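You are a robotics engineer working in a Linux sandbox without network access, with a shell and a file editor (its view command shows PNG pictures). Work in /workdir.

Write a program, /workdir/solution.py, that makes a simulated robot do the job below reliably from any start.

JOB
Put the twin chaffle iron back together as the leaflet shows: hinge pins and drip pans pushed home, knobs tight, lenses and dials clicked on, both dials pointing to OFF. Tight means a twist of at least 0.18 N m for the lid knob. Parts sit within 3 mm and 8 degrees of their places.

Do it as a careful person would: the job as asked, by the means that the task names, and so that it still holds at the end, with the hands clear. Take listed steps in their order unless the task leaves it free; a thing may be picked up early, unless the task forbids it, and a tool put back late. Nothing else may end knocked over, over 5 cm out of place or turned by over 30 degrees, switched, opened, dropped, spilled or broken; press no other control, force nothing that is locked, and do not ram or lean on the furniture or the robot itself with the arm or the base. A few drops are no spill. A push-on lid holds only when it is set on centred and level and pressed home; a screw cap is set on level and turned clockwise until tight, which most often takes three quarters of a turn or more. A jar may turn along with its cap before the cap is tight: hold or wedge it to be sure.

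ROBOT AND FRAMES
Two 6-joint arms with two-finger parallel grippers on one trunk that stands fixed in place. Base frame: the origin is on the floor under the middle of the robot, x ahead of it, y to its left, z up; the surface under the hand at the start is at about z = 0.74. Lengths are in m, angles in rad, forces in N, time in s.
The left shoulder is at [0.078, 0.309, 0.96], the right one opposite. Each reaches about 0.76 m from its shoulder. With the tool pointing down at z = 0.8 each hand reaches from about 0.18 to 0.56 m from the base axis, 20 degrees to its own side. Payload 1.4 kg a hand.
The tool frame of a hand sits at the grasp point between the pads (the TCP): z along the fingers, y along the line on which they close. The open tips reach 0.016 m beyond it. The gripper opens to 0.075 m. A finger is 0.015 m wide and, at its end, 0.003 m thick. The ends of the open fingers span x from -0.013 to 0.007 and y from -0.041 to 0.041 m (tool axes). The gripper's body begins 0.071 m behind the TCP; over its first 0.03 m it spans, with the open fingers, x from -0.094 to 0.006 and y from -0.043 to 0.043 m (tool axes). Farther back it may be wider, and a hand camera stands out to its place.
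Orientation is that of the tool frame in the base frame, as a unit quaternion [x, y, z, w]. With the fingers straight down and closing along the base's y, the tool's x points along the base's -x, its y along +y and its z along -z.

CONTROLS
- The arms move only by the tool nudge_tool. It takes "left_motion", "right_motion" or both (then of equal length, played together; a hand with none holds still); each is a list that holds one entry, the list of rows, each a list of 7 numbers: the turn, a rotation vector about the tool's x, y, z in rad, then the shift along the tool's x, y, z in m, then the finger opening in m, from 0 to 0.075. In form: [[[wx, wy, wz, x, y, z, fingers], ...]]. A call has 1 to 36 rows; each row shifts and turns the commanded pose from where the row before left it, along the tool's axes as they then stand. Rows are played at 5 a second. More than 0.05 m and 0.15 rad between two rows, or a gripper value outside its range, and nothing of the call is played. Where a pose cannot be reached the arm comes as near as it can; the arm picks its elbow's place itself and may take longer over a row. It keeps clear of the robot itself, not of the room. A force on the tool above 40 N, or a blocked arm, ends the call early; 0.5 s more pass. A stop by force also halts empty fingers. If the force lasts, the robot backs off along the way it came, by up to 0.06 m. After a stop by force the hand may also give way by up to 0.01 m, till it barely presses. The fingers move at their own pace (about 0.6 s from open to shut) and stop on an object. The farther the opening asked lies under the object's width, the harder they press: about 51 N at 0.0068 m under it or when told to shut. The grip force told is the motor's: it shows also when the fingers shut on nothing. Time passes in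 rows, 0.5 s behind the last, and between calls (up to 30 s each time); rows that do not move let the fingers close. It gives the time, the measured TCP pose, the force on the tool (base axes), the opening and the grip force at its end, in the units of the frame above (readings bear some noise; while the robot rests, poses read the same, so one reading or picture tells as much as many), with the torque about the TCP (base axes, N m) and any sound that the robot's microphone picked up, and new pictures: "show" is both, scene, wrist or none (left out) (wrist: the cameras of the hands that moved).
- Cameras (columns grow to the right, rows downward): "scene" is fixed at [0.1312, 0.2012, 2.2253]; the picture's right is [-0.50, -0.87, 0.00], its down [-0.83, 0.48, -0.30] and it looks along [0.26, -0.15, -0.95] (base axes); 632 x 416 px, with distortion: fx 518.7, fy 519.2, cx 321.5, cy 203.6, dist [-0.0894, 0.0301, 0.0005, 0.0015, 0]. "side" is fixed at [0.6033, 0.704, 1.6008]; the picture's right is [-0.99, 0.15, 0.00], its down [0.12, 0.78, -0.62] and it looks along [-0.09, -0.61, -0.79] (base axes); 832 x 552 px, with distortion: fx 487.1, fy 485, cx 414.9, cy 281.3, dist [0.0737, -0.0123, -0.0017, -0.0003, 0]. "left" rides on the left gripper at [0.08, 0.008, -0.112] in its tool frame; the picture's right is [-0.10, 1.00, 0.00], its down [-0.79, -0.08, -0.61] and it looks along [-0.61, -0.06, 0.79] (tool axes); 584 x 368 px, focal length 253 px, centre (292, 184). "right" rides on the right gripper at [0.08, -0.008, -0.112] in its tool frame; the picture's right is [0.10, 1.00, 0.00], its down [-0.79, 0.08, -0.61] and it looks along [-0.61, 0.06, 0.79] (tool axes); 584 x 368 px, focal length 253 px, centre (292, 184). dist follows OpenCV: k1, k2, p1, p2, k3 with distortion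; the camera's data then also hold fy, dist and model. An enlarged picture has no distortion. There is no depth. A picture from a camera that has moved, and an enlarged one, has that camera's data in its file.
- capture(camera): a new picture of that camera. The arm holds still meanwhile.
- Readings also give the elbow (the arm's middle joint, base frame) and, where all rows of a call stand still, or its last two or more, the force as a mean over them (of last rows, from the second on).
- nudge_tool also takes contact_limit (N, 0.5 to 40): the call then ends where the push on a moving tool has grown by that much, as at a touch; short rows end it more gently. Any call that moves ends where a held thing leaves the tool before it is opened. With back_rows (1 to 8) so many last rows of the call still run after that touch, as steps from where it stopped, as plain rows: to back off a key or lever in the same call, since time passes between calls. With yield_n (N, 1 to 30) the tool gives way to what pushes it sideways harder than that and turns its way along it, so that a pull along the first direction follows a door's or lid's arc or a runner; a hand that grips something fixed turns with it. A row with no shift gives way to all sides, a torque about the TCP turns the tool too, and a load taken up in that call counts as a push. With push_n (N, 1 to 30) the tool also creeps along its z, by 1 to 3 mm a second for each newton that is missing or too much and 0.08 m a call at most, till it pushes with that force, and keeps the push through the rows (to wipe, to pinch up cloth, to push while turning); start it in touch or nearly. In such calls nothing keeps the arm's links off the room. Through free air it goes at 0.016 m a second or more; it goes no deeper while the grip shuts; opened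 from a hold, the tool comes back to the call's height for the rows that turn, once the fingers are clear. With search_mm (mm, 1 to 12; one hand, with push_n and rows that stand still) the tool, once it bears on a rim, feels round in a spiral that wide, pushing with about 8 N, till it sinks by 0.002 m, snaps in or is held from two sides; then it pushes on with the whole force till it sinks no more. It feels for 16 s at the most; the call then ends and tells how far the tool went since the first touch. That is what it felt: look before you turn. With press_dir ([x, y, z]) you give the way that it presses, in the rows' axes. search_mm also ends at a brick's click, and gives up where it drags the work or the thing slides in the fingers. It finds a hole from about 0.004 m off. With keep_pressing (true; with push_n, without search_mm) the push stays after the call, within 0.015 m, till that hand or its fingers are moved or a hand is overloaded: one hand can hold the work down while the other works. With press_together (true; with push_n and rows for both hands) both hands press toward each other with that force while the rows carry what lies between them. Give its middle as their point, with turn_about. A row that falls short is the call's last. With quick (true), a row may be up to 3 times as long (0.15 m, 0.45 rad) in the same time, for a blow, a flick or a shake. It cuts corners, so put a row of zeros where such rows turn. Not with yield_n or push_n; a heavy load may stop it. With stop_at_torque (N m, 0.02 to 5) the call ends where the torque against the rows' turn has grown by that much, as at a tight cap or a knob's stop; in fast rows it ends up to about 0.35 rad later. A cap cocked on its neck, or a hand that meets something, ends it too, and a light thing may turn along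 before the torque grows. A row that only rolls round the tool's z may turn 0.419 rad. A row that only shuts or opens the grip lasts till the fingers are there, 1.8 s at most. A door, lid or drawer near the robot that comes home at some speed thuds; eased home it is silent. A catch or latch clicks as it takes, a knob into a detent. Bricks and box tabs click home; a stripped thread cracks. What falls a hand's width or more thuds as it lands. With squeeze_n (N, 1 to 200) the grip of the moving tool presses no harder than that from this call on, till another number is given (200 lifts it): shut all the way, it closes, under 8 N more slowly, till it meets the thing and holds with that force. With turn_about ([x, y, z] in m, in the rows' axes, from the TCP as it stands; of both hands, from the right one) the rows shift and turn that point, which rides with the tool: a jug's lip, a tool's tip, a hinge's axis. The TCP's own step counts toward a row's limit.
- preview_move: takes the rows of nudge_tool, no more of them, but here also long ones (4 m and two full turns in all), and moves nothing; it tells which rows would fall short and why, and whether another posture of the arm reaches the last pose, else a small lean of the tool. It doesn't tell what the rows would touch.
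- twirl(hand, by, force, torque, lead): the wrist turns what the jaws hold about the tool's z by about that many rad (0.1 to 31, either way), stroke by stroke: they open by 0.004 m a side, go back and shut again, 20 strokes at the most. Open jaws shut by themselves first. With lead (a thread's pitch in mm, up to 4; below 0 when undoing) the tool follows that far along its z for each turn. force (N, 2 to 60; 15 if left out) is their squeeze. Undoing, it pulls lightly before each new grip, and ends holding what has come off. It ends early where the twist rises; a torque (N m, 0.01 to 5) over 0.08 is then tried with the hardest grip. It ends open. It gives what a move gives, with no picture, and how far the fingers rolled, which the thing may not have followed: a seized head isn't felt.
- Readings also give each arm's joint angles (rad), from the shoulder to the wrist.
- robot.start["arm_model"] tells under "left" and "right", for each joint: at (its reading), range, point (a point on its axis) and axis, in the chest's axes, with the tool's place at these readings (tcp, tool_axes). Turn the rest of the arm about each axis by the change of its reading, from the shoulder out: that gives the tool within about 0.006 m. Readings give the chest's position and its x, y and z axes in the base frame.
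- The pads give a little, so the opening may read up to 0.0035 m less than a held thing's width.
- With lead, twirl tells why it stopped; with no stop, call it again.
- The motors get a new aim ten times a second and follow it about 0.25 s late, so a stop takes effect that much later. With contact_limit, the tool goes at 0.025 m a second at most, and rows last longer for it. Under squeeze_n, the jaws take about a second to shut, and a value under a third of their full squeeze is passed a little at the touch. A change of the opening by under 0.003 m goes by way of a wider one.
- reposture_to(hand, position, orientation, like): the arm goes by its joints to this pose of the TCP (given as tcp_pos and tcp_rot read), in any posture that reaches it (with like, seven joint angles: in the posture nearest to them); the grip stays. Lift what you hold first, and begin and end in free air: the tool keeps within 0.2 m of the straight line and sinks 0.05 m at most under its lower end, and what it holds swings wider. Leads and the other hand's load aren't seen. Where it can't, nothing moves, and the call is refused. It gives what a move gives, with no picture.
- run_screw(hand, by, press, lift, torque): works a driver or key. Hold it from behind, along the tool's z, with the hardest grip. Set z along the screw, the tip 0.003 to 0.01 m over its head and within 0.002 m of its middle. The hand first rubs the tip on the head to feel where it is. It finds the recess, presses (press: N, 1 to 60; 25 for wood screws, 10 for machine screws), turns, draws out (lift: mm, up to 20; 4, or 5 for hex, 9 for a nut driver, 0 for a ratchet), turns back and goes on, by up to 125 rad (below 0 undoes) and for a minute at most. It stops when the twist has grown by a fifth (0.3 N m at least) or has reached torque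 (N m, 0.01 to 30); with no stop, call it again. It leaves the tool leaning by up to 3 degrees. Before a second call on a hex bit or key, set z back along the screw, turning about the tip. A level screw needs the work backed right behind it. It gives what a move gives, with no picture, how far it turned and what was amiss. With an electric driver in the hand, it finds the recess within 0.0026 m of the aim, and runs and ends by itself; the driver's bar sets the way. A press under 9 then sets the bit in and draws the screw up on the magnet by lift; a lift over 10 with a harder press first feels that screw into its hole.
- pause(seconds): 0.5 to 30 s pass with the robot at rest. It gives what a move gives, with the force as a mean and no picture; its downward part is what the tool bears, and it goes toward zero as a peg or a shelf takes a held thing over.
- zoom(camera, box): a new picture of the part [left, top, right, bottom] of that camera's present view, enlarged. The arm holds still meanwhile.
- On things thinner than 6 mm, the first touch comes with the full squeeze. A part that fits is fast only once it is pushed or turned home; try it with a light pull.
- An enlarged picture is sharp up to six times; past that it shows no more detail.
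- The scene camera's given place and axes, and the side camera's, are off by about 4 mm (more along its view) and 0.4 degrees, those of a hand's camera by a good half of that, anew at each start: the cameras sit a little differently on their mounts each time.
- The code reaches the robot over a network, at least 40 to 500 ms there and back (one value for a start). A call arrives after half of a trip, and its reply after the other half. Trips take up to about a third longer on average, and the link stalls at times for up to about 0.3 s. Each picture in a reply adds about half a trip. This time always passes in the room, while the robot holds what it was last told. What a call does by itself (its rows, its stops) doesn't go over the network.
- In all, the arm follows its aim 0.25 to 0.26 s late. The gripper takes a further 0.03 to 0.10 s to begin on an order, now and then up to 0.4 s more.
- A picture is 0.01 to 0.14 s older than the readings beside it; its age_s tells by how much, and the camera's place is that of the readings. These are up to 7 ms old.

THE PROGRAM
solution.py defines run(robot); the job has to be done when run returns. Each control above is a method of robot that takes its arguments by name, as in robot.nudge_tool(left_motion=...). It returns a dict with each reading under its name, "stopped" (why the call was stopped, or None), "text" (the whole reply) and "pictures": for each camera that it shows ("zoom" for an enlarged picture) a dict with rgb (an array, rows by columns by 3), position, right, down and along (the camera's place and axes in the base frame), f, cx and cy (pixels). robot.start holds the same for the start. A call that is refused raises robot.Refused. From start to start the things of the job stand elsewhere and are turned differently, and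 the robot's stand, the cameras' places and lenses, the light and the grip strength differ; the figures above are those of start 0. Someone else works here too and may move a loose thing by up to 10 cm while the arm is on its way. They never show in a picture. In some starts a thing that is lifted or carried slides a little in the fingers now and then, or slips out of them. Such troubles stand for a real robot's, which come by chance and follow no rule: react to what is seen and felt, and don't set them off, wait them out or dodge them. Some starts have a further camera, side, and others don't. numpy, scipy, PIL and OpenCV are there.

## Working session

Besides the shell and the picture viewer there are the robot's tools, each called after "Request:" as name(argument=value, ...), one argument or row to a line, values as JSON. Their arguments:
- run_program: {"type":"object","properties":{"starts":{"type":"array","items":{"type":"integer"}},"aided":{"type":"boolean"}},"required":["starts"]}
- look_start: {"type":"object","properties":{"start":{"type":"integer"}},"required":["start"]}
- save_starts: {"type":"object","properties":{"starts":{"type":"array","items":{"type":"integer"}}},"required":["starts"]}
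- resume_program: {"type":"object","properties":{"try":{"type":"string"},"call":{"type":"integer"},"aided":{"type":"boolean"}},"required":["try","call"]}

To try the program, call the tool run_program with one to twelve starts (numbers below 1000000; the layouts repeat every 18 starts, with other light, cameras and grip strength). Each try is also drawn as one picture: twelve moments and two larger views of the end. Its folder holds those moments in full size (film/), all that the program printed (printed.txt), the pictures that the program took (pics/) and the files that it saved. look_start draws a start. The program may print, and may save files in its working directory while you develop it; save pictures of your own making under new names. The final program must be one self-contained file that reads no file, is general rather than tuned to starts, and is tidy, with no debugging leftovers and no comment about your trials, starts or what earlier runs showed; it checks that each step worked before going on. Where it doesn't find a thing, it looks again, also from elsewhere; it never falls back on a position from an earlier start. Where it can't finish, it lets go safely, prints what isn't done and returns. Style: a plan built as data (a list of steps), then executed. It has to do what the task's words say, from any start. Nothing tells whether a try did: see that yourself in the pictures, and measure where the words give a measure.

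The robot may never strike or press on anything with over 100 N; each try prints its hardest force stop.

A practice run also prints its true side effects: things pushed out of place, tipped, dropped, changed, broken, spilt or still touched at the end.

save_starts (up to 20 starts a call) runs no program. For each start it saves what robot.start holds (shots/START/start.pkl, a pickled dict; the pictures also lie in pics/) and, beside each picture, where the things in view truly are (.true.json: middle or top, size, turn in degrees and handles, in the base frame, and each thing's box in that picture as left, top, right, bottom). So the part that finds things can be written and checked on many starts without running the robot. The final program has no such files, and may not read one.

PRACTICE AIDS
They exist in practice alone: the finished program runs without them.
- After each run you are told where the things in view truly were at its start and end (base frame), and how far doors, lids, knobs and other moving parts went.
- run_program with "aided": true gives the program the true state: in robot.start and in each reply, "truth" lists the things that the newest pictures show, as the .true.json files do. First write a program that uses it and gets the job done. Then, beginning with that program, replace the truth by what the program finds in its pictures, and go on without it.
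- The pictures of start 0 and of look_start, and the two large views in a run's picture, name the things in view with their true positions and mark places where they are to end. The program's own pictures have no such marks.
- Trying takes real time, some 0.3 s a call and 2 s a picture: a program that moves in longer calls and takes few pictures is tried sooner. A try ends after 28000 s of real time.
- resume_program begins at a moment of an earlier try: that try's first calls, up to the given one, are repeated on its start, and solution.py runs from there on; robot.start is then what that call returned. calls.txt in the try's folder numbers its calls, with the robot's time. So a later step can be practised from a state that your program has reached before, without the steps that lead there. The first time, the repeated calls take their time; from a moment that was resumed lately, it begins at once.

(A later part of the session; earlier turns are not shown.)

```bash
cd /workdir; cat src/k_skills.py
```

```text
# ---------------------------------------------------------------- skills

TIGHT = 0.26


def likeliest(fitting):
    """The fit near what was expected or, if that is poor and a wider search does clearly better, the fit from that."""
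    near = fitting(False)
    far = fitting(True) if near.seen < 0.62 else near
    if far.seen > 1.2 * near.seen + 0.03: note("wide", near.seen, far.seen, twist_between(near.pose, far.pose))
    return far if far.seen > 1.2 * near.seen + 0.03 else near


class Track:
    """The straight way of a part into a seat. An offset on it is two lengths across it and the way still to go."""

    def __init__(self, step, seat, base):
        self.step, self.seat, self.base, self.key = step, seat, base, np.array(step.key) * MM
        across = np.cross(step.way, (1, 0, 0) if step.way[2] else UP)
        self.axes = np.array([np.cross(step.way, across), across, -step.way])
        self.hover = np.array([0, 0, (step.entry + 3) * MM - (step.seat[:3, 3] - seat[:3, 3]) @ step.way])

    @property
    def way(self):
        return self.base[:3, :3] @ self.step.way

    def place(self, offset):
        return self.base @ shift(offset @ self.axes) @ self.seat

    def offset(self, pose):
        return self.axes @ (apply(inverse(self.base) @ pose, self.key) - apply(self.seat, self.key))


class Skills:
    """What the hands can do with the parts and the base. The quarry is the thing that a hand last went for."""
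    SEEN = 0.25
    TOUCH = np.zeros(6)

    def __init__(self, robot):
        self.world = World(robot)
        self.hands = [Hand(robot, name, self.world) for name in ("left", "right")]
        self.planner, self.quarry = Planner(self.world, self.hands), None

    def use(self, hand):
        for other in self.hands:
            if other is not hand:
                other.park()

    # ---- looking

    def sight(self, hand, thing, shift_mm):
        """Measures a thing that stands free; gives its pose in the hand's present reckoning."""
        views, turn_deg = hand.close_views(thing.surround), shift_mm * MM / DEG / thing.kind.shape.radius
        if thing is self.world.base:
            return self.sight_base(hand, views)
        standing = not thing.askew
        fit = hand.see(thing, views, *(((shift_mm, shift_mm, 0.1), (0.05, 0.05, turn_deg)) if standing else (shift_mm, 2)))
        note("sight", thing, views, fit, None)
        if fit.seen < self.SEEN:
            raise Setback(f"the {thing.kind.name} is not where it was")
        if thing.kind in self.world.tumbled:
            told = self.world.right_side(thing, views, fit.pose)
            if told is not None and told[:3, 2] @ fit.pose[:3, 2] < 0:
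                raise Setback(f"the {thing.kind.name} lies the other way up")
        thing.pose = level(fit.pose) if standing else fit.pose
        return fit.pose

    def sight_base(self, eye, views):
        """Measures the base in the views of an eye, a hand or the world's scene camera; gives its pose in that eye's reckoning."""
        fit = eye.see(self.world.base, views, (2, 2, 0.1), (0.05, 0.05, 0.7))
        note("base", self.world.base, views, fit, None)
        if fit.count < 40:
            return self.world.base.pose
        if fit.seen < self.SEEN:
            raise Setback("the base is not where it was")
        self.world.move(self.world.base, level(fit.pose))
        return fit.pose

    def sight_load(self, hand, views, shift_mm=0.3, turn_deg=(0.7, 1.5, 0.7)):
        """Measures the part in the fingers anew, also allowing that it has slid."""
        fit = likeliest(lambda widely: hand.see_load(views, *(((4, 1, 4), (3, 7, 3)) if widely else (shift_mm, turn_deg))))
        note("load", hand.load, views, fit, None)
        if fit.seen < self.SEEN or hand.sag:
            raise Setback(f"the {hand.load.kind.name} has moved in the fingers")
        hand.hold(hand.load, fit.pose)

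    def sight_track(self, hand, track):
        """Measures the base and the held part in the same pictures."""
        around_key = np.vstack([around(0.03, z, 8) + track.key for z in (0, 0.01)])
        views = hand.close_views(np.vstack([apply(hand.load.pose, np.vstack([around_key, hand.load.kind.shape.hull])),
                                            apply(self.world.base.pose @ track.step.seat, around_key)]))
        track.base = self.sight_base(hand, views)
        self.sight_load(hand, views)

    def sight_placed(self, eye, thing):
        """Measures a part on the base against the base; gives the fit and the base's pose in the eye's present reckoning."""
        step, views = thing.step, eye.close_views(thing.surround)
        base = self.sight_base(eye, views)
        prior = base @ step.guided(inverse(self.world.base.pose) @ thing.pose)
        fit = likeliest(lambda widely: self.world.fit(thing, views, prior, step.leeway(base, prior, widely)))
        note("seated", thing, views, fit, None)
        if fit.seen < self.SEEN:
            raise Setback(f"the {step} does not show in its place")
        fit.pose = base @ step.guided(inverse(base) @ fit.pose)
        self.world.move(thing, self.world.base.pose @ inverse(base) @ fit.pose)
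        return fit, base

    def onlookers(self, thing):
        """Brings a hand to where it sees a thing, three times over and each time from another side."""
        for hand, pose in itertools.islice(self.planner.viewpoints(thing), 3):
            self.use(hand)
            hand.travel(pose, 0.06)
            yield hand

    def merit(self, thing, colours, fit):
        """How well a fit explains what an eye saw: by its edges, by the colour within them and by resting on something."""
        shape = thing.kind.shape
        paint = colours.at(next(iter(shape.spots)), apply(fit.pose[None], shape.bulk)).mean()
        return fit.seen * fit.count / (fit.count + 30) * (1 + paint) * self.world.rests(thing, fit.pose)

    def guesses(self, thing, views, colours, near, scatter):
        """The few poses, near a given one or in a free seat, at which a part that may lie anyhow best fits one eye's views."""
        world, shape, falls = self.world, thing.kind.shape, self.world.falls(thing, near, scatter)
        painted = colours.at(next(iter(shape.spots)), apply(falls, shape.bulk)).mean(1)
        picks = falls[np.argsort(-(0.1 + painted) * world.random.uniform(0.6, 1, len(falls)))[:120]]
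        seats = [raised(world.base.pose @ step.seat, 2 * MM) for step in PLAN if step.kind is thing.kind and not world.part(step)]
        fits, best = [world.fit(thing, views, pose, spread(4, 7)) for pose in (near, *seats, *picks)], []
        for fit in sorted(fits, key=lambda fit: -self.merit(thing, colours, fit))[:20]:
            if all(np.abs(apply(fit.pose, shape.hull).mean(0) - apply(pose, shape.hull).mean(0)).max() > 3 * MM for pose in best):
                best.append(fit.pose)
        return [*best[:6], *(pose @ thing.kind.flip for pose in best[:1])]

    def weigh_up(self, thing, sightings, pose):
        """Fits a guess to all sightings; gives its mean merit, the number of sightings that bear it out, and its pose."""
        pose = self.world.fit(thing, [view for views, _ in sightings for view in views], pose, spread(4, 7)).pose
        fits = [self.world.fit(thing, views, pose, spread(0.7, 1)) for views, _ in sightings]
        merits = [self.merit(thing, colours, fit) if fit.count > 25 else 0.45 for fit, (_, colours) in zip(fits, sightings)]
        return math.prod(merits) ** (1 / len(merits)), sum(fit.seen > 0.45 and fit.count > 50 for fit in fits), pose

    def stray(self, kind, eye, view, *but):
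        """A list with the likeliest place, in a view of the table, of a part that is not known to be there; it may be empty."""
        colours = Colours(view, eye.table_colour)
        colours.rule_out(view.covered([*self.world.solids(*but), *view.hiding], 3) | ~self.world.table_mask(view))
        pose, score = colours.best_place(kind, TABLE)
        note("stray", kind.name, getattr(eye, "name", "scene"), score, pose[:3, 3])
        return [pose] * int(score > 0.35)

    def trace(self, thing):
        """Finds out how a loose part lies that fell or did not show as it should; it is struck off unless two eyes agree on it."""
        self.use(None)
        self.quarry, world, sightings, guesses, found = thing, self.world, [], [], False
        world.tumbled.add(thing.kind)
        for eye in itertools.chain([world], self.onlookers(thing)):
            scatter = 0.012 if len(sightings) == 1 else 0.03
            views = eye.close_views(around(thing.kind.shape.radius + 2.5 * scatter, thing.pose[2, 3], 8, *thing.pose[:2, 3]))
            places, wide = [(thing.pose, scatter)], views[0]
            if eye is world:
                views = [views[1], *world.overview()]
                wide = TableMap(views[1:]).view
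                places += [(pose, 0.008) for pose in self.stray(thing.kind, eye, wide, thing)]
            sightings.append((views, Colours(wide, eye.table_colour)))
            guesses += [pose for place in places for pose in self.guesses(thing, *sightings[-1], *place)]
            merit, agreed, thing.pose = max((self.weigh_up(thing, sightings, pose) for pose in guesses), key=lambda rating: rating[0])
            note("fall", thing, sightings, merit, agreed)
            found = agreed > 1 and merit > 0.7
            told = world.right_side(thing, views, thing.pose) if found else None
            if told is not None:
                thing.pose = level(told) if tilt_of(told) < 6 * DEG and told[2, 3] < TABLE + 4 * MM else told
                break
        if found: note("TRACED", thing)
        if not found:
            world.things.remove(thing)
        return found

    def sweep(self):
        """Eyes with their pictures of the table: the scene camera, then each hand from a few places."""
        self.use(None)
        yield self.world, TableMap(self.world.overview()).view
        for hand in self.hands:
            for pose in hand.lookouts():
                self.use(hand)
                hand.travel(pose, WIDE, 0.029)
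                yield hand, hand.look()

    def seek(self, kind):
        """Looks all over the table for a missing part, and traces whatever has its colours."""
        for eye, view in self.sweep():
            for pose in self.stray(kind, eye, view):
                self.world.things.append(Thing(kind, pose))
                if self.trace(self.world.things[-1]):
                    return

    # ---- carrying

    def approach(self, hand, thing, grip, opening):
        """Brings the fingers to a grip, measuring the thing on the way; gives its pose in the hand's present reckoning."""
        self.use(hand)
        self.quarry = thing
        hand.travel(backed(thing.pose @ grip, 0.06), opening)
        pose = self.sight(hand, thing, 3)
        hand.glide(backed(pose @ grip, 0.022))
        pose = self.sight(hand, thing, 0.8)
        hand.settle(pose @ grip, 1.5 * MM)
        return pose

    def pick(self, move):
        hand, thing, grips = move.hand, move.thing, move.grips or move.thing.kind.grips
        pose = self.approach(hand, thing, grips.poses[move.grip], grips.openings[move.grip])
        hand.grip(0, squeeze_n=200)
        if not -4.5 * MM < hand.width - grips.widths[move.grip] < 2 * MM:
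            hand.grip(grips.openings[move.grip])
            raise Setback(f"the fingers did not close on the {thing.kind.name}")
        views = hand.close_views(thing.surround)
        step, thing.step, thing.fast, thing.checked = thing.step, None, False, False
        hand.hold(thing, pose)
        hand.lag.weigh(0.5, 0.6)
        self.sight_load(hand, views, (0.6, 1.5, 0.6), (1, 0.7, 1.5))
        if step:
            self.withdraw(hand, step)
        hand.glide(raised(hand.pose, 0.015))

    def withdraw(self, hand, step):
        """Draws the held part out of its seat; one that sticks is left there."""
        way = self.world.base.pose[:3, :3] @ step.way
        depth = (hand.load.pose - self.world.base.pose @ step.seat)[:3, 3] @ way + (step.entry + 6) * MM
        if depth > 0:
            goal = shift(-depth * way) @ hand.pose
            hand.glide(goal, 0.005, wrench=np.r_[-step.force * way, 0, 0, 0])
            hand.glide(hand.pose, wrench=self.TOUCH)
            if (hand.pose - goal)[:3, 3] @ way > 7 * MM:
                hand.load.step = step
                self.let_go(hand)
                raise Setback(f"the {step} sticks")

    def let_go(self, hand):
        hand.grip(hand.width + PLAY + 2 * MM)
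        if hand.load: note("weight", round(hand.lag.state[-1], 2))
        hand.unload()
        hand.glide(backed(hand.pose, 0.03), 0.006)

    def lower(self, hand, height):
        """Lowers the held part to this height, or until it touches something."""
        with contextlib.suppress(Setback):
            hand.glide(raised(hand.pose, height - hand.load.pose[2, 3]), 0.008, wrench=self.TOUCH, contact_limit=8)

    def set_down(self, hand, pose):
        """Sets the held part down on the table; one that has slid in the fingers is lowered by feel."""
        thing = hand.load
        hand.travel(raised(pose, 0.025 + hand.sag) @ inverse(hand.held))
        try:
            self.sight_load(hand, hand.close_views(thing.surround))
        except Setback:
            self.lower(hand, pose[2, 3])
        else:
            hand.settle(raised(pose, 0.005) @ inverse(hand.held), 2 * MM)
            hand.glide(pose @ inverse(hand.held), 0.003, wrench=np.r_[-UP, 0, 0, 0], at=hand.burden)
        self.let_go(hand)
        thing.pose = thing.pose if tilt_of(pose) else level(thing.pose)

    def drag(self, move):
        """Slides a thing over the table, pinched or hooked by the shut fingertips."""
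        hand, thing, drags, heavy = move.hand, move.thing, move.grips, move.thing is self.world.base
        slide, opening = (move.stopover - thing.pose)[:3, 3], drags.openings[move.grip]
        self.approach(hand, thing, drags.poses[move.grip], opening)
        hand.grip(0, squeeze_n=200 if heavy else 12)
        start = hand.pose
        note("drag", hand.width * 1e3, opening * 1e3, slide)
        if heavy:
            self.haul(hand, shift(slide) @ start)
        else:
            self.draw(hand, shift(slide) @ start, 1.5 * (opening == 0))
        hand.glide(hand.pose, wrench=self.TOUCH)
        note("dragged", twist_between(start, hand.pose))
        self.world.move(thing, shift(*(hand.pose - start)[:2, 3], 0) @ thing.pose)
        hand.grip(opening)
        hand.glide(backed(hand.pose, 0.035), 0.006)

    def draw(self, hand, goal, press):
        """Takes a light thing along, aiming farther by as much as the hand stays short."""
        lead = np.zeros(3)
        for _ in range(3):
            hand.glide(shift(lead) @ goal, 0.01, wrench=np.r_[-press * UP, 0, 0, 0], at=TIPS)
            short = (goal - hand.pose)[:3, 3] * (1, 1, 0)
            note("short", short, (hand.pose - goal)[2, 3] / MM)
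            if np.linalg.norm(short) < 8 * MM:
                break
            lead = np.clip(lead + short, -0.04, 0.04)

    def haul(self, hand, goal):
        """Takes a heavy thing along by short stretches, each begun with the last one's pull, until it sticks or the fingers ride up."""
        ways = []
        for _ in range(20):
            *short, risen = (goal - hand.pose)[:3, 3] * (1, 1, -1)
            ways.append(np.linalg.norm(short))
            note("short", short, twist_between(goal, hand.pose)[2:] / (MM, DEG, DEG, DEG) * MM, hand.width / MM, np.array(hand.reply[hand.name + "_wrist_force"]) * MM)
            if ways[-1] < 8 * MM or risen > 6 * MM or len(ways) > 3 and ways[-3] - ways[-1] < 0.016:
                break
            stretch = hand.steps(hand.pose, shift(*-unit(short) * max(ways[-1] - 0.022, 0), risen) @ goal, 0.008)
            if len(ways) > 1:
                hand.tug(stretch)
            else:
                hand.follow(stretch, np.r_[11 * unit(short), 0, 0, 0, 0], TIPS)

    # ---- fitting

    def peck(self, hand, track, goal, force=0.0):
        """Takes the held part to an offset on its track, pressing it on with this force; gives the offset reached."""
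        free = not force and goal[2] > track.hover[2] - 1.5 * MM
        hand.glide(track.place(goal) @ inverse(hand.held), 0.004, wrench=None if free else np.r_[force * track.way, 0, 0, 0],
                   at=apply(hand.held, track.key))
        note("peck", goal, force, "found", track.offset(hand.load.pose))
        return track.offset(hand.load.pose)

    def insert(self, hand, step):
        """Lines the held part up before its seat, takes it in and lets it go."""
        thing, hand.heard, drift = hand.load, "", self.world.drift(step)
        track = Track(step, drift @ self.planner.best_seat(hand, step), self.world.base.pose)
        hand.travel(raised(track.place(track.hover), 0.04) @ inverse(hand.held))
        self.sight_track(hand, track)
        track = Track(step, drift @ self.planner.best_seat(hand, step, hand.load.pose), track.base)
        ready = track.place(track.hover + (0, 0, (2 + 5 * (step.finish == "shove")) * MM)) @ inverse(hand.held)
        if step.finish == "shove":
            hand.glide(raised(ready, 0.035))
        hand.settle(ready, 2.5 * MM)
        self.sight_track(hand, track)
        try:
            now = self.work_in(hand, track)
            if step.finish == "centre":
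                self.centre(hand, track, now)
            if step.finish == "click":
                self.click(hand, track, now)
        except Setback:
            if not hand.empty:
                self.withdraw(hand, step)
            elif step.finish == "shove" and track.offset(thing.pose)[2] < track.hover[2] / 2:
                thing.step = step
            raise
        thing.step, thing.fast = step, step.finish == "click"
        lying = track.place(np.array([0, 0, max(now[2], 0) * (step.finish in ("shove", "screw"))]))
        try:
            self.let_go(hand)
        finally:
            hand.unload()
            thing.pose = self.world.base.pose @ inverse(track.base) @ lying

    def work_in(self, hand, track):
        """Takes the held part in by short pecks, each a little aside if the last one stuck; gives the offset reached."""
        step, now = track.step, track.offset(hand.load.pose)
        for _ in range(3):
            if np.linalg.norm(now[:2]) > 1.0 * MM or abs(now[2] - track.hover[2]) > 2.5 * MM:
                now = self.peck(hand, track, track.hover)
        if np.linalg.norm(now[:2]) > 6 * MM:
            raise Setback(f"the {step} cannot be lined up")
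        misses, bias, aside, stride, deepest = 0, np.zeros(2), np.zeros(2), 8 * MM, now[2]
        while now[2] > step.slack * MM:
            before, goal = now, np.r_[aside + bias, max(now[2] - stride, (step.slack - 4.5) * MM)]
            now, stride = self.peck(hand, track, goal), 12 * MM
            bias = np.clip(bias + 0.35 * (aside - now[:2]), -2 * MM, 2 * MM)
            if now[2] > step.slack * MM and before[2] - now[2] < 0.6 * (before[2] - goal[2]):
                before, now = now, self.peck(hand, track, np.r_[0.5 * (now[:2] + aside), now[2] - MM], step.force)
                gained, deepest = min(before[2], deepest) - now[2], min(now[2], deepest)
                if gained < 2.5 * MM and now[2] > step.slack * MM:
                    misses, stride = misses + 1, 8 * MM
                    if misses > 12:
                        raise Setback(f"the {step} does not go in")
                    aside = 0.7 * MM * math.sqrt(misses - 1) * np.array([math.cos(2.4 * misses), math.sin(2.4 * misses)])
                    self.peck(hand, track, np.r_[aside + bias, min(before[2] + 4 * MM, track.hover[2] + MM)])
                    if misses % 3 == 0:
                        self.sight_track(hand, track)
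                    now = track.offset(hand.load.pose)
        return now

    def centre(self, hand, track, now):
        """Sets a part that its seat does not guide down anew until it is in the middle."""
        bias = np.zeros(2)
        for _ in range(5):
            if np.linalg.norm(now[:2]) < 1.1 * MM:
                break
            self.peck(hand, track, np.r_[bias, 4 * MM])
            now = self.peck(hand, track, np.r_[bias, -1.5 * MM])
            bias -= 0.5 * now[:2]

    def click(self, hand, track, now):
        """Presses the held part down harder and harder until it snaps on."""
        for force in (3, 6, 9, 12, 15):
            if "snap" not in hand.heard:
                self.peck(hand, track, np.r_[now[:2], 0], force)
        hand.glide(hand.pose, wrench=self.TOUCH)
        if "snap" not in hand.heard:
            raise Setback(f"the {track.step} does not click on")

    def shove(self, thing):
        """Pushes a part home with the shut fingertips."""
        step = thing.step

        def course(base, pose):
            way = base[:3, :3] @ step.way
            heel = pose @ np.r_[np.array(thing.kind.heel) * MM, 1]
            return heel[:3], way, ((base @ step.seat)[:3, 3] - pose[:3, 3]) @ way

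        heel, way, distance = course(self.world.base.pose, thing.pose)
        hand, tool = self.planner.best_push(thing, heel, way, distance, 5 * MM)
        self.use(hand)
        hand.travel(raised(shift(-9 * MM * way) @ tool, 0.035), 0)
        fit, base = self.sight_placed(hand, thing)
        seen, way, distance = course(base, fit.pose)
        start, home = shift(seen - heel - 8 * MM * way) @ tool, shift(seen - heel + distance * way) @ tool
        hand.settle(start, 1.5 * MM)
        hand.glide(home, 0.004, wrench=self.TOUCH)
        with contextlib.suppress(Setback):
            for force in (3, 6, 9, 12)[:3 + (thing.faults > 0)]:
                hand.follow([home] * 3, np.r_[force * way, 0, 0, 0], TIPS)
                note("shove", force, (apply(hand.pose, TIPS) - apply(home, TIPS)) @ base[:3, :3])
                if (apply(hand.pose, TIPS) - apply(home, TIPS)) @ way > (4 + force) * MM:
                    break
        hand.follow([home] * 2, self.TOUCH)
        thing.pose = shift(np.clip((apply(hand.pose, TIPS) - apply(start, TIPS)) @ way - 8 * MM, 0, distance) * way) @ thing.pose
        hand.glide(shift(-10 * MM * way) @ home, 0.006, wrench=self.TOUCH)
        hand.glide(raised(hand.pose, 0.035))

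    def screw(self, thing):
        """Turns a knob clockwise by long strokes with a light squeeze and, once it resists, by short ones with a harder squeeze.

        The first stroke is made with open fingers, to tell the twist from the joints' friction.
        """
        hand, grips = self.planner.best_stroke(thing)
        wide, yaw = thing.kind.grips.widths[0] + 4 * PLAY, yaw_of(thing.pose)

        def aim():
            fit, base = self.sight_placed(hand, thing)
            return flat_pose(*fit.pose[:2, 3], (base @ thing.step.seat)[2, 3] + 2 * MM, yaw) @ grips

        def stroke(tools, squeeze):
            hand.follow([tool for tool in tools[::-1] if np.linalg.norm(tool - tools[0]) < np.linalg.norm(hand.pose - tools[0])] + [tools[0]])
            if np.linalg.norm(apply(hand.pose, TIPS) - apply(tools[0], TIPS)) > 2 * MM:
                hand.settle(tools[0], 1.5 * MM)
            if squeeze:
                hand.grip(0, squeeze_n=squeeze)
                if hand.width < 0.02:
                    raise Setback(f"the fingers did not close on the {thing.step}")
            hand.follow(tools, np.r_[-1.5 * UP * (squeeze > 0), 0, 0, 0], inverse(grips[0])[:3, 3])
            moment = hand.reply[hand.name + "_moment"][2]
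            note("turn", squeeze, moment, hand.width * 1e3, twist_between(tools[-1], hand.pose), hand.reply[hand.name + "_wrist_force"])
            hand.grip(wide)
            return moment

        self.use(hand)
        hand.travel(backed(thing.pose @ grips[0], 0.035), wide)
        tools = aim()
        hand.settle(tools[0], 1.5 * MM)
        idle, twists, squeeze = stroke(tools, 0), [0.0], 0
        while sum(twist > TIGHT for twist in twists) < 2:
            if len(twists) * len(grips) > 500:
                raise Setback(f"the {thing.step} does not get tight")
            if twists[-1] < 0.1:
                squeeze = 14
                twists.append(stroke(tools, squeeze) - idle)
            else:
                tools, squeeze = aim(), np.clip(squeeze + 8 * (twists[-1] < 1.15 * TIGHT), 25, 46).item()
                twists.append(stroke(tools[-5:], squeeze) - idle)
        hand.glide(backed(hand.pose, 0.035), 0.006)

    def align(self, thing):
        """Shifts and turns a part on the base, keeping its height and lean, until it is seen to be in its place."""
        move, grips = self.planner.best_take(thing), thing.kind.grips
        if move is None:
            raise Setback(f"the {thing.step} cannot be gripped")
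        hand = move.hand
        self.approach(hand, thing, grips.poses[move.grip], grips.openings[move.grip])
        hand.grip(0, squeeze_n=15)
        goal = hand.pose
        for _ in range(6):
            fit, base = self.sight_placed(hand, thing)
            now, place = level(fit.pose), level(base @ thing.step.seat)
            off, before = twist_between(now, place), hand.pose
            note("align", off)
            if np.linalg.norm(off[:2]) < 0.8 * MM and abs(off[5]) < 2 * DEG or np.linalg.norm((goal - before)[:3, 3]) > 0.02:
                break
            goal = place @ inverse(now) @ goal
            hand.glide(goal, 0.003, wrench=self.TOUCH)
            change = twist_between(fit.pose, hand.pose @ inverse(before) @ fit.pose)
            self.world.move(thing, twisted(thing.pose, change * (1, 1, 0, 0, 0, 1)))
        hand.glide(hand.pose, wrench=self.TOUCH)
        self.let_go(hand)
```

```bash
cd /workdir; cat src/i_hand.py src/e_arm.py
```

```text
# ---------------------------------------------------------------- an arm with its camera, among the things

TIPS = np.array([0.0, 0.0, 0.016])


def raised(pose, height):
    return shift(0, 0, height) @ pose


def backed(tools, distance):
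    """Tool poses drawn back upward in the plane of their fingers."""
    out = tools.copy()
    out[..., :3, 3] += distance * unit(UP - tools[..., :3, 1] * tools[..., 2:3, 1])
    return out


class Hand(Arm):
    """Travels clear of the things, looks at them, and keeps track of the part that it holds."""
    MOUNTS = {1: (-0.4966, -0.5477, 1.6011), -1: (-0.5332, -0.4838, 1.4148)}
    FINGERS_BOX = [146, 110, 438, 294]

    def __init__(self, robot, name, world):
        super().__init__(robot, name)
        self.world, self.load, self.held, self.table_colour = world, None, None, np.zeros(3, np.float32)
        self.mount = twisted(shift(0.0796, 0.0078 * self.side, -0.1118), np.r_[0, 0, 0, self.MOUNTS[self.side]])
        self.rest = shift(shoulder(self.side)) @ turn(2, 1.3 * self.side) @ shift(0.22, 0, 0.04) @ POINTING_DOWN

    def read(self, reply):
        super().read(reply)
        if getattr(self, "load", None):
            self.load.pose = self.pose @ self.held

    @property
    def solid(self):
        return hand_shape(min(self.width, WIDE)), self.pose

    def balls(self, opening):
        balls = hand_balls(opening)
        if self.load:
            corners = apply(self.held, self.load.kind.shape.hull) - self.sag * self.pose[2, :3]
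            balls = np.vstack([balls, np.c_[corners, np.full(len(corners), 3 * MM)]])
        return balls

    def wrist_gaps(self, tools, solids):
        """For each tool pose, how far the motor that stands out from the wrist is from the table and these solids."""
        _, points, axes = chain(self.side, self.calibration.true_joints(tools))
        return self.world.clearances(points[:, 4] + 0.065 * self.side * axes[:, 4], solids, 0.08) - 0.045

    def travel(self, goal, opening=None, margin=0.012):
        """Goes to a pose, up at first and down at last, and no higher than it takes to clear all things."""
        balls = self.balls(max(self.width, opening or 0))
        start, end = self.calibration.true_joints(np.array([self.pose, goal]))
        count = 2 + math.ceil(np.abs(end - start) @ (0.5, 0.4, 0.3, 0.15, 0.12, 0.08) / 0.034)
        foot, seat = self.calibration.ends()
        path = np.array([foot @ chain(self.side, start + (end - start) * share)[0] @ seat
                         for share in 0.5 - 0.5 * np.cos(np.linspace(0, math.pi, count))])
        lifts, solids = np.zeros(count), self.world.solids(self.load)
        for _ in range(30):
            poses = path.copy()
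            poses[:, 2, 3] += lifts
            close = np.minimum(self.world.gaps(poses, balls, solids), self.wrist_gaps(poses, solids)) < margin
            close |= body_gap(poses) < 0.028
            if not close.any():
                break
            lifts += 0.008 * close
            lifts = np.minimum(np.maximum.accumulate(lifts), np.maximum.accumulate(lifts[::-1])[::-1])
        else:
            raise Setback("there is no free way")
        path[:, 2, 3] += np.max([np.pad(lifts, 2, "edge")[i:i + count] for i in range(5)], axis=0)
        self.follow([*self.steps(self.pose, path[0]), *path, *self.steps(path[-1], goal)], opening=opening)

    @staticmethod
    def steps(start, end, length=0.018):
        """Poses along a line that slow down toward its end."""
        twist = twist_between(start, end)
        count = 2 + int(1.6 * max(np.linalg.norm(twist[:3]), 0.15 * np.linalg.norm(twist[3:])) / length)
        return [twisted(start, twist * math.sin(0.5 * math.pi * i / (count + 0.5)) / math.sin(0.5 * math.pi * count / (count + 0.5)))
                for i in range(1, count + 1)]

    def glide(self, goal, length=0.012, **options):
        self.follow(self.steps(self.pose, goal, length), **options)

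    def settle(self, goal, within):
        """Glides to a pose and corrects until the fingertips read as being there."""
        for _ in range(3):
            self.glide(goal, 0.006)
            if np.linalg.norm(apply(goal, TIPS) - apply(self.pose, TIPS)) < within:
                break

    def grip(self, opening, **options):
        if not self.in_step:
            self.fall_in_step(self.joints + self.lag.state[:6])
        self.play([self.aim], opening, **options)

    @property
    def sag(self):
        """How much lower than it was gripped the load may hang: an upper plate can slide down to its stud."""
        return 0.03 * (self.load.kind is UPPER and 2 * MM < self.width < 8 * MM)

    @property
    def empty(self):
        """Whether the fingers have lost their load."""
        return self.width < 8 * MM and not self.sag

    @property
    def parked(self):
        return apart(self.pose, self.rest) < 0.05

    def park(self):
        if not self.parked:
            self.travel(self.rest, margin=0.025)
        if self.jolted:
            self.fall_in_step(self.aim)

    def doubt(self, point):
        """The covariance of the hand's pose, as a twist about this point."""
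        pose, slope = self.calibration.tool(self.joints)
        return carried(slope @ self.calibration.cover @ slope.T, pose[:3, 3], point)

    def look(self):
        """Takes a picture; the table's speckles in it correct the arm's calibration."""
        view = View(self.robot.capture(camera=self.name)["pictures"][self.name], self.pose @ self.mount)
        eye = view.pose[:3, 3]
        bare = ~view.covered([self.solid, *self.world.solids()], 5)
        fit = self.world.map.locate(view, 4 * self.doubt(eye) + spread(1, 0.3), bare)
        if fit:
            seen = fit.pose @ inverse(self.mount)
            cover = carried(fit.cover + spread(0.3, 0.08), eye, seen[:3, 3])
            self.calibration.update(self.joints, seen, np.linalg.inv(cover))
            bare &= self.world.table_mask(view)
            self.table_colour = np.median(Colours.features(view.rgb[None, bare > 0][:, ::5])[0], 0)
            self.read(self.reply)
        view.pose, view.hiding = self.pose @ self.mount, [self.solid]
        note("located", view, bool(fit))
        return view

    def close_views(self, points):
        """A wide picture and an enlarged one of these points."""
        view = self.look()
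        box = zoom_box(view, np.clip(view.project(points)[0], 0, view.size), 4)
        return [view, View(self.robot.zoom(camera=self.name, box=box)["pictures"]["zoom"], view.pose, view.hiding)]

    def lookouts(self):
        """Poses spread over the hand's half of the table."""
        for reach, swing, heading, tilt in ((0.33, 0, 0, 0), (0.42, -0.4, 0.4, 15), (0.45, 0.2, -0.7, 30), (0.36, -0.3, -1.3, 0),
                                            (0.48, -0.1, -0.1, 25)):
            place = shoulder(self.side) + reach * np.array([math.cos(swing), self.side * math.sin(swing), 0])
            yield shift(*place[:2], TABLE + 0.15) @ hand_turn(heading * self.side, tilt * DEG)

    def get_bearings(self):
        """Measures the camera's mount on the fingers, then the arm's errors from a few poses over the table."""
        for i, pose in enumerate(self.lookouts()):
            self.travel(pose, WIDE, 0.029)
            if i == 0:
                view = View(self.robot.zoom(camera=self.name, box=self.FINGERS_BOX)["pictures"]["zoom"], self.mount)
                fit = fit_pose([view], hand_shape(WIDE), np.eye(4), spread((1.5, 1.5, 4), 0.25, self.mount))
                self.mount = inverse(fit.pose) @ self.mount if fit.seen > 0.3 else self.mount
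            self.look()

    def see(self, thing, views, shift_mm, turn_deg):
        """Fits a thing that does not move with the hand; the result holds in the hand's present reckoning."""
        cover = spread(shift_mm, turn_deg) + self.doubt(thing.pose[:3, 3])
        return self.world.fit(thing, views, thing.pose, cover)

    def see_load(self, views, shift_mm, turn_deg):
        """Fits the held part, which may have shifted along and turned about the tool's axes by so much."""
        cover = carried(spread(shift_mm, turn_deg, self.pose), apply(self.pose, (0, 0, 0.01)), self.load.pose[:3, 3])
        return self.world.fit(self.load, views, self.load.pose, cover)

    def hold(self, thing, pose):
        self.load, self.held, thing.pose = thing, inverse(self.pose) @ pose, pose
        self.burden = self.held[:3, 3]

    def unload(self):
        self.load = None
        self.lag.weigh(0, 0)


# ---------------------------------------------------------------- one arm

STIFFNESS = np.array([80.0, 80.0, 80.0, 10.0, 10.0, 10.0])
WIDE = 0.075


def quaternion_turn(quaternion):
    x, y, z, w = quaternion
    return rotation(unit([x, y, z]) * 2 * math.atan2(math.sqrt(x * x + y * y + z * z), w))


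def turn_quaternion(matrix):
    vector = rotation_vector(matrix)
    angle = np.linalg.norm(vector)
    return [*(unit(vector) * math.sin(angle / 2)), math.cos(angle / 2)]


def weight_torques(side, joints):
    """Rough torques (N m) that the arm's own weight puts on its joints."""
    pose, points, axes = chain(side, joints)
    masses = np.array([0.0, 1.3, 1.0, 0.45, 0.4, 0.65])
    middles = np.vstack([(points[:4] + points[1:5]) / 2, points[4] + np.outer((0.02, 0.08), pose[:3, 2])])
    beyond = np.cumsum(masses[::-1])[::-1]
    moment = np.cumsum((middles * masses[:, None])[::-1], 0)[::-1] - points * beyond[:, None]
    return 9.81 * (moment[:, 0] * axes[:, 1] - moment[:, 1] * axes[:, 0])


class Calibration:
    """Where the tool truly is for given joint readings: a Kalman filter over the arm's hidden errors.

    The state holds, for each joint, an offset, a sag under weight, a scale error, play and a passing
    error, and then the errors of the arm's foot and of the tool's seat.
    """
    MIDDLE = np.array([0.0, 0.4, 1.6, 0.7, 1.57, 0.0])
    JOINTS, PASSING, FOOT, SEAT = slice(0, 30), slice(24, 30), slice(30, 36), slice(36, 42)
    DRIFT = np.array([1.0, 1.0, 1.0, 1.8, 1.8, 1.8]) * 1e-3

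    def __init__(self, side):
        self.side, self.state, self.way = side, np.zeros(42), np.zeros(6)
        self.state[6:24] = np.array([0, 0.7, 0, 5, 5, 0, 0, -1, 0, 0, -5, 0, -2.3, -0.5, -0.2, -0.3, -0.7, -0.4]) * 1e-3
        self.cover = np.diag(np.r_[[0.03] * 6, 0, 1e-3, 2e-3, 5e-3, 4e-3, 2e-3, [4e-3] * 6, [6e-4] * 6,
                                   self.DRIFT, [6e-3] * 3, 6e-3, 0.015, 6e-3, [2e-3] * 3, [5e-3] * 3] ** 2)

    def terms(self, joints):
        return np.hstack([np.diag(t) for t in (np.ones(6), weight_torques(self.side, joints),
                                                joints - self.MIDDLE, self.way, np.ones(6))])

    def errors(self, joints):
        return self.terms(joints) @ self.state[self.JOINTS]

    def ends(self):
        foot = shift(shoulder(self.side))
        return twisted(foot, self.state[self.FOOT]) @ inverse(foot), twisted(np.eye(4), self.state[self.SEAT])

    def tool(self, joints):
        """The true tool pose and how it changes with the state."""
        foot, seat = self.ends()
        pose, points, axes = chain(self.side, joints + self.errors(joints))
        slope = np.hstack([jacobian(points, axes, pose[:3, 3]) @ self.terms(joints),
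                           carry_twist(pose[:3, 3] - shoulder(self.side)), np.kron(np.eye(2), pose[:3, :3])])
        return foot @ pose @ seat, slope

    def true_joints(self, poses):
        foot, seat = self.ends()
        return solve_joints(self.side, inverse(foot) @ poses @ inverse(seat))

    def room(self, poses):
        """The room to spare, for the joints and from the robot's body, at each of these true tool poses."""
        true = self.true_joints(poses)
        read = true - self.errors(self.MIDDLE)
        room = np.minimum(joint_room(true), joint_room(read))
        near = (room > 0) & (poses[..., 0, 3] < 0.42)
        gaps = np.minimum(body_gap(poses[near]) + 3 * MM, body_gap(chain(self.side, read[near])[0]) - 3 * MM)
        room[near] = np.minimum(room[near], 10 * gaps)
        return room

    def joints(self, pose):
        """The joint readings at which the tool is truly at this pose."""
        true = self.true_joints(pose)
        return true - self.errors(true - self.errors(true))

    def take_up_play(self, change):
        self.way = np.clip(self.way + change / 3e-3, -1, 1)

    def moved(self, distance):
        """The passing errors are forgotten as the joints move on."""
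        keep = np.ones(42)
        keep[self.PASSING] = 0.9 * math.exp(-distance / 0.4)
        self.state *= keep
        self.cover *= np.outer(keep, keep)
        self.cover[self.PASSING, self.PASSING] += np.diag(self.DRIFT ** 2 * (1 - keep[self.PASSING] ** 2))

    def update(self, joints, seen, info):
        """Takes in a tool pose that was seen with this information matrix."""
        before = self.state.copy()
        for _ in range(3):
            pose, slope = self.tool(joints)
            gain = self.cover @ slope.T @ np.linalg.solve(info @ slope @ self.cover @ slope.T + np.eye(6), info)
            self.state = before + gain @ (twist_between(pose, seen) + slope @ (self.state - before))
        self.cover -= gain @ slope @ self.cover
        self.cover = 0.5 * (self.cover + self.cover.T) + np.diag(np.r_[[2e-4] * 6, np.zeros(36)] ** 2)


class Lag:
    """How far the joints stay behind their commands: a Kalman filter over their sags, their frictions and the load's weight."""
    SCATTER = np.diag([0.9e-3, 3e-3, 1.3e-3, 1.8e-3, 0.8e-3, 1e-3]) ** 2
    WOBBLE = spread(0.55, 0.11)
    DRIFT = np.diag(np.r_[0.5, 1.5, 1.5, 1.5, 0.5, 0.5, [0.2] * 6, 0] * 1e-3) ** 2

    def __init__(self):
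        self.state = np.array([0, -2, -1.5, 0, 0, 0, 3.7, 13.5, 7.5, 6, 4.3, 5.5, 0]) * 1e-3
        self.cover = np.diag(np.array([1, 3, 3, 3, 1, 1, 1, 2, 2, 2, 1, 1, 0]) * 1e-3) ** 2

    def weigh(self, newtons, doubt):
        self.cover[-1] = self.cover[:, -1] = 0
        self.state[-1], self.cover[-1, -1] = newtons, doubt ** 2

    def learn(self, terms, lags, going, slope):
        """Takes in the lags of the joints that were going; the slope is that of the tool's pose by the joints."""
        noise = np.linalg.inv(slope.T @ np.linalg.solve(self.WOBBLE, slope) + np.eye(6) / 0.04 ** 2) + self.SCATTER
        terms, miss = terms[going], (lags - terms @ self.state)[going]
        trust = np.linalg.inv(terms @ self.cover @ terms.T + noise[going][:, going])
        gain = self.cover @ terms.T @ trust / max(1.0, miss @ trust @ miss / 15)
        self.state += gain @ miss
        self.cover -= gain @ terms @ self.cover


class Arm:
    """Moves one arm in true poses, allowing for its hidden errors, soft joints and friction."""
    STILL = np.array([0.6, 1.0, 1.2, 2.0, 2.0, 3.0]) * 1e-3

    def __init__(self, robot, name):
        self.robot, self.name, self.side = robot, name, 1 if name == "left" else -1
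        self.calibration, self.lag = Calibration(self.side), Lag()
        self.opening, self.joints, self.burden, self.heard = WIDE, None, np.zeros(3), ""
        self.read(robot.start)
        self.aim, self.in_step, self.jolted = self.joints.copy(), False, False

    def read(self, reply):
        pose = shift(np.array(reply[self.name + "_tcp_pos"], float))
        pose[:3, :3] = quaternion_turn(reply[self.name + "_tcp_rot"])
        joints = np.array(reply[self.name + "_joint angles"], float)[[0, 1, 3, 4, 5, 6]]
        rough, points, axes = chain(self.side, joints)
        slope, trust = jacobian(points, axes, rough[:3, 3]), np.array([100, 100, 100, 2, 2, 2.0])
        joints += np.linalg.solve(slope.T * trust @ slope + np.eye(6), slope.T * trust @ twist_between(rough, pose))
        if self.joints is not None:
            self.calibration.moved(np.linalg.norm(joints - self.joints))
        self.joints, self.reply, self.width = joints, reply, float(reply[self.name + "_width"])

    @property
    def pose(self):
        return self.calibration.tool(self.joints)[0]

    def fall_in_step(self, joints):
        """Goes to these joint angles by an absolute move, after which the commanded pose is known."""
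        pose = chain(self.side, joints)[0]
        self.read(self.robot.reposture_to(hand=self.name, position=pose[:3, 3].tolist(),
                                          orientation=[float(v) for v in turn_quaternion(pose[:3, :3])],
                                          like=np.insert(joints, 2, 0.0).tolist()))
        self.aim, self.in_step, self.jolted = joints.copy(), True, False

    def play(self, aims, opening=None, **options):
        """Plays commanded joint angles, a row each. A stop is a setback, and leaves the commanded pose only roughly known."""
        self.opening = self.opening if opening is None else float(np.clip(opening, 0, WIDE))
        rows, last, before = [], self.aim, chain(self.side, self.aim)[0]
        for aim in np.clip(aims, JOINT_LOW + 0.003, JOINT_HIGH - 0.003):
            step = np.abs(aim - last)
            size = twist_between(before, chain(self.side, aim)[0])
            count = math.ceil(max(np.linalg.norm(size[:3]) / 0.044, np.linalg.norm(size[3:]) / 0.135, step.max() / 0.25, 1))
            for share in np.arange(1, count + 1) / count:
                pose = chain(self.side, last + share * (aim - last))[0]
                change = inverse(before) @ pose
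                rows.append([*rotation_vector(change[:3, :3]).tolist(), *change[:3, 3].tolist(), self.opening])
                before = pose
            last = aim
        for first in range(0, len(rows), 36):
            more = options if first + 36 >= len(rows) else {}
            self.read(self.robot.nudge_tool(**{self.name + "_motion": [rows[first:first + 36]]}, **more))
            self.heard += "".join(row for row in self.reply["text"].splitlines() if row.startswith("heard"))
            short = "out of reach" in self.reply["text"]
            if self.reply["stopped"] or short:
                self.aim, self.jolted = self.joints.copy(), True
                self.in_step = "now the measured one" in str(self.reply["stopped"])
                if self.reply["stopped"] or np.abs(last - self.joints).max() > 0.12:
                    raise Setback(f"the {self.name} arm was stopped: {self.reply['stopped'] or 'out of reach'}")
                return
        self.aim = last

    def tug(self, poses):
        """Passes true tool poses with the lead that the commands now have over the joints, so with the same pull."""
        self.play([self.calibration.joints(pose) + self.aim - self.joints for pose in poses])

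    def yielding(self, joints, wrench, at):
        """How far the commanded joints must lead to put this force and torque on a point (in tool axes)."""
        pose, points, axes = chain(self.side, joints)
        return jacobian(points, axes, apply(pose, at)).T @ wrench / STIFFNESS

    def lag_terms(self, joints, ways):
        return np.c_[np.eye(6), np.diag(ways), self.yielding(joints, np.r_[UP, 0, 0, 0], self.burden)]

    def follow(self, poses, wrench=None, at=(0, 0, 0), **options):
        """Passes true tool poses, a row each, leading each joint by its lag in the way that it goes.

        A wrench, built up over the first rows, presses on a point given in tool axes. With none the arm is
        in free air, and its lag is learnt.
        """
        if not self.in_step:
            self.fall_in_step(self.joints + self.lag.state[:6])
        aims, start, reached, ways = [], self.joints, self.joints, np.zeros(6)
        for i, pose in enumerate(poses):
            change = self.calibration.joints(pose) - reached
            going = np.abs(change) > self.STILL
            self.calibration.take_up_play(going * change)
            ways = np.where(going, np.sign(change), ways)
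            reached = np.where(going, self.calibration.joints(pose), reached)
            push = 0 if wrench is None else self.yielding(reached, wrench, at) * min((i + 1) / min(len(poses), 6), 1)
            aims.append(reached + self.lag_terms(reached, ways) @ self.lag.state + push)
        self.play(aims + aims[-1:], **options)
        self.lag.cover += Lag.DRIFT * min(0.02 + np.linalg.norm(self.joints - start), 1)
        if wrench is None and apart(self.pose, poses[-1]) > 0.03:
            raise Setback(f"the {self.name} arm is held back")
        if wrench is None and ways.any() and not self.jolted:
            pose, points, axes = chain(self.side, self.joints)
            self.lag.learn(self.lag_terms(self.joints, ways), self.aim - self.joints, ways != 0, jacobian(points, axes, pose[:3, 3]))
```

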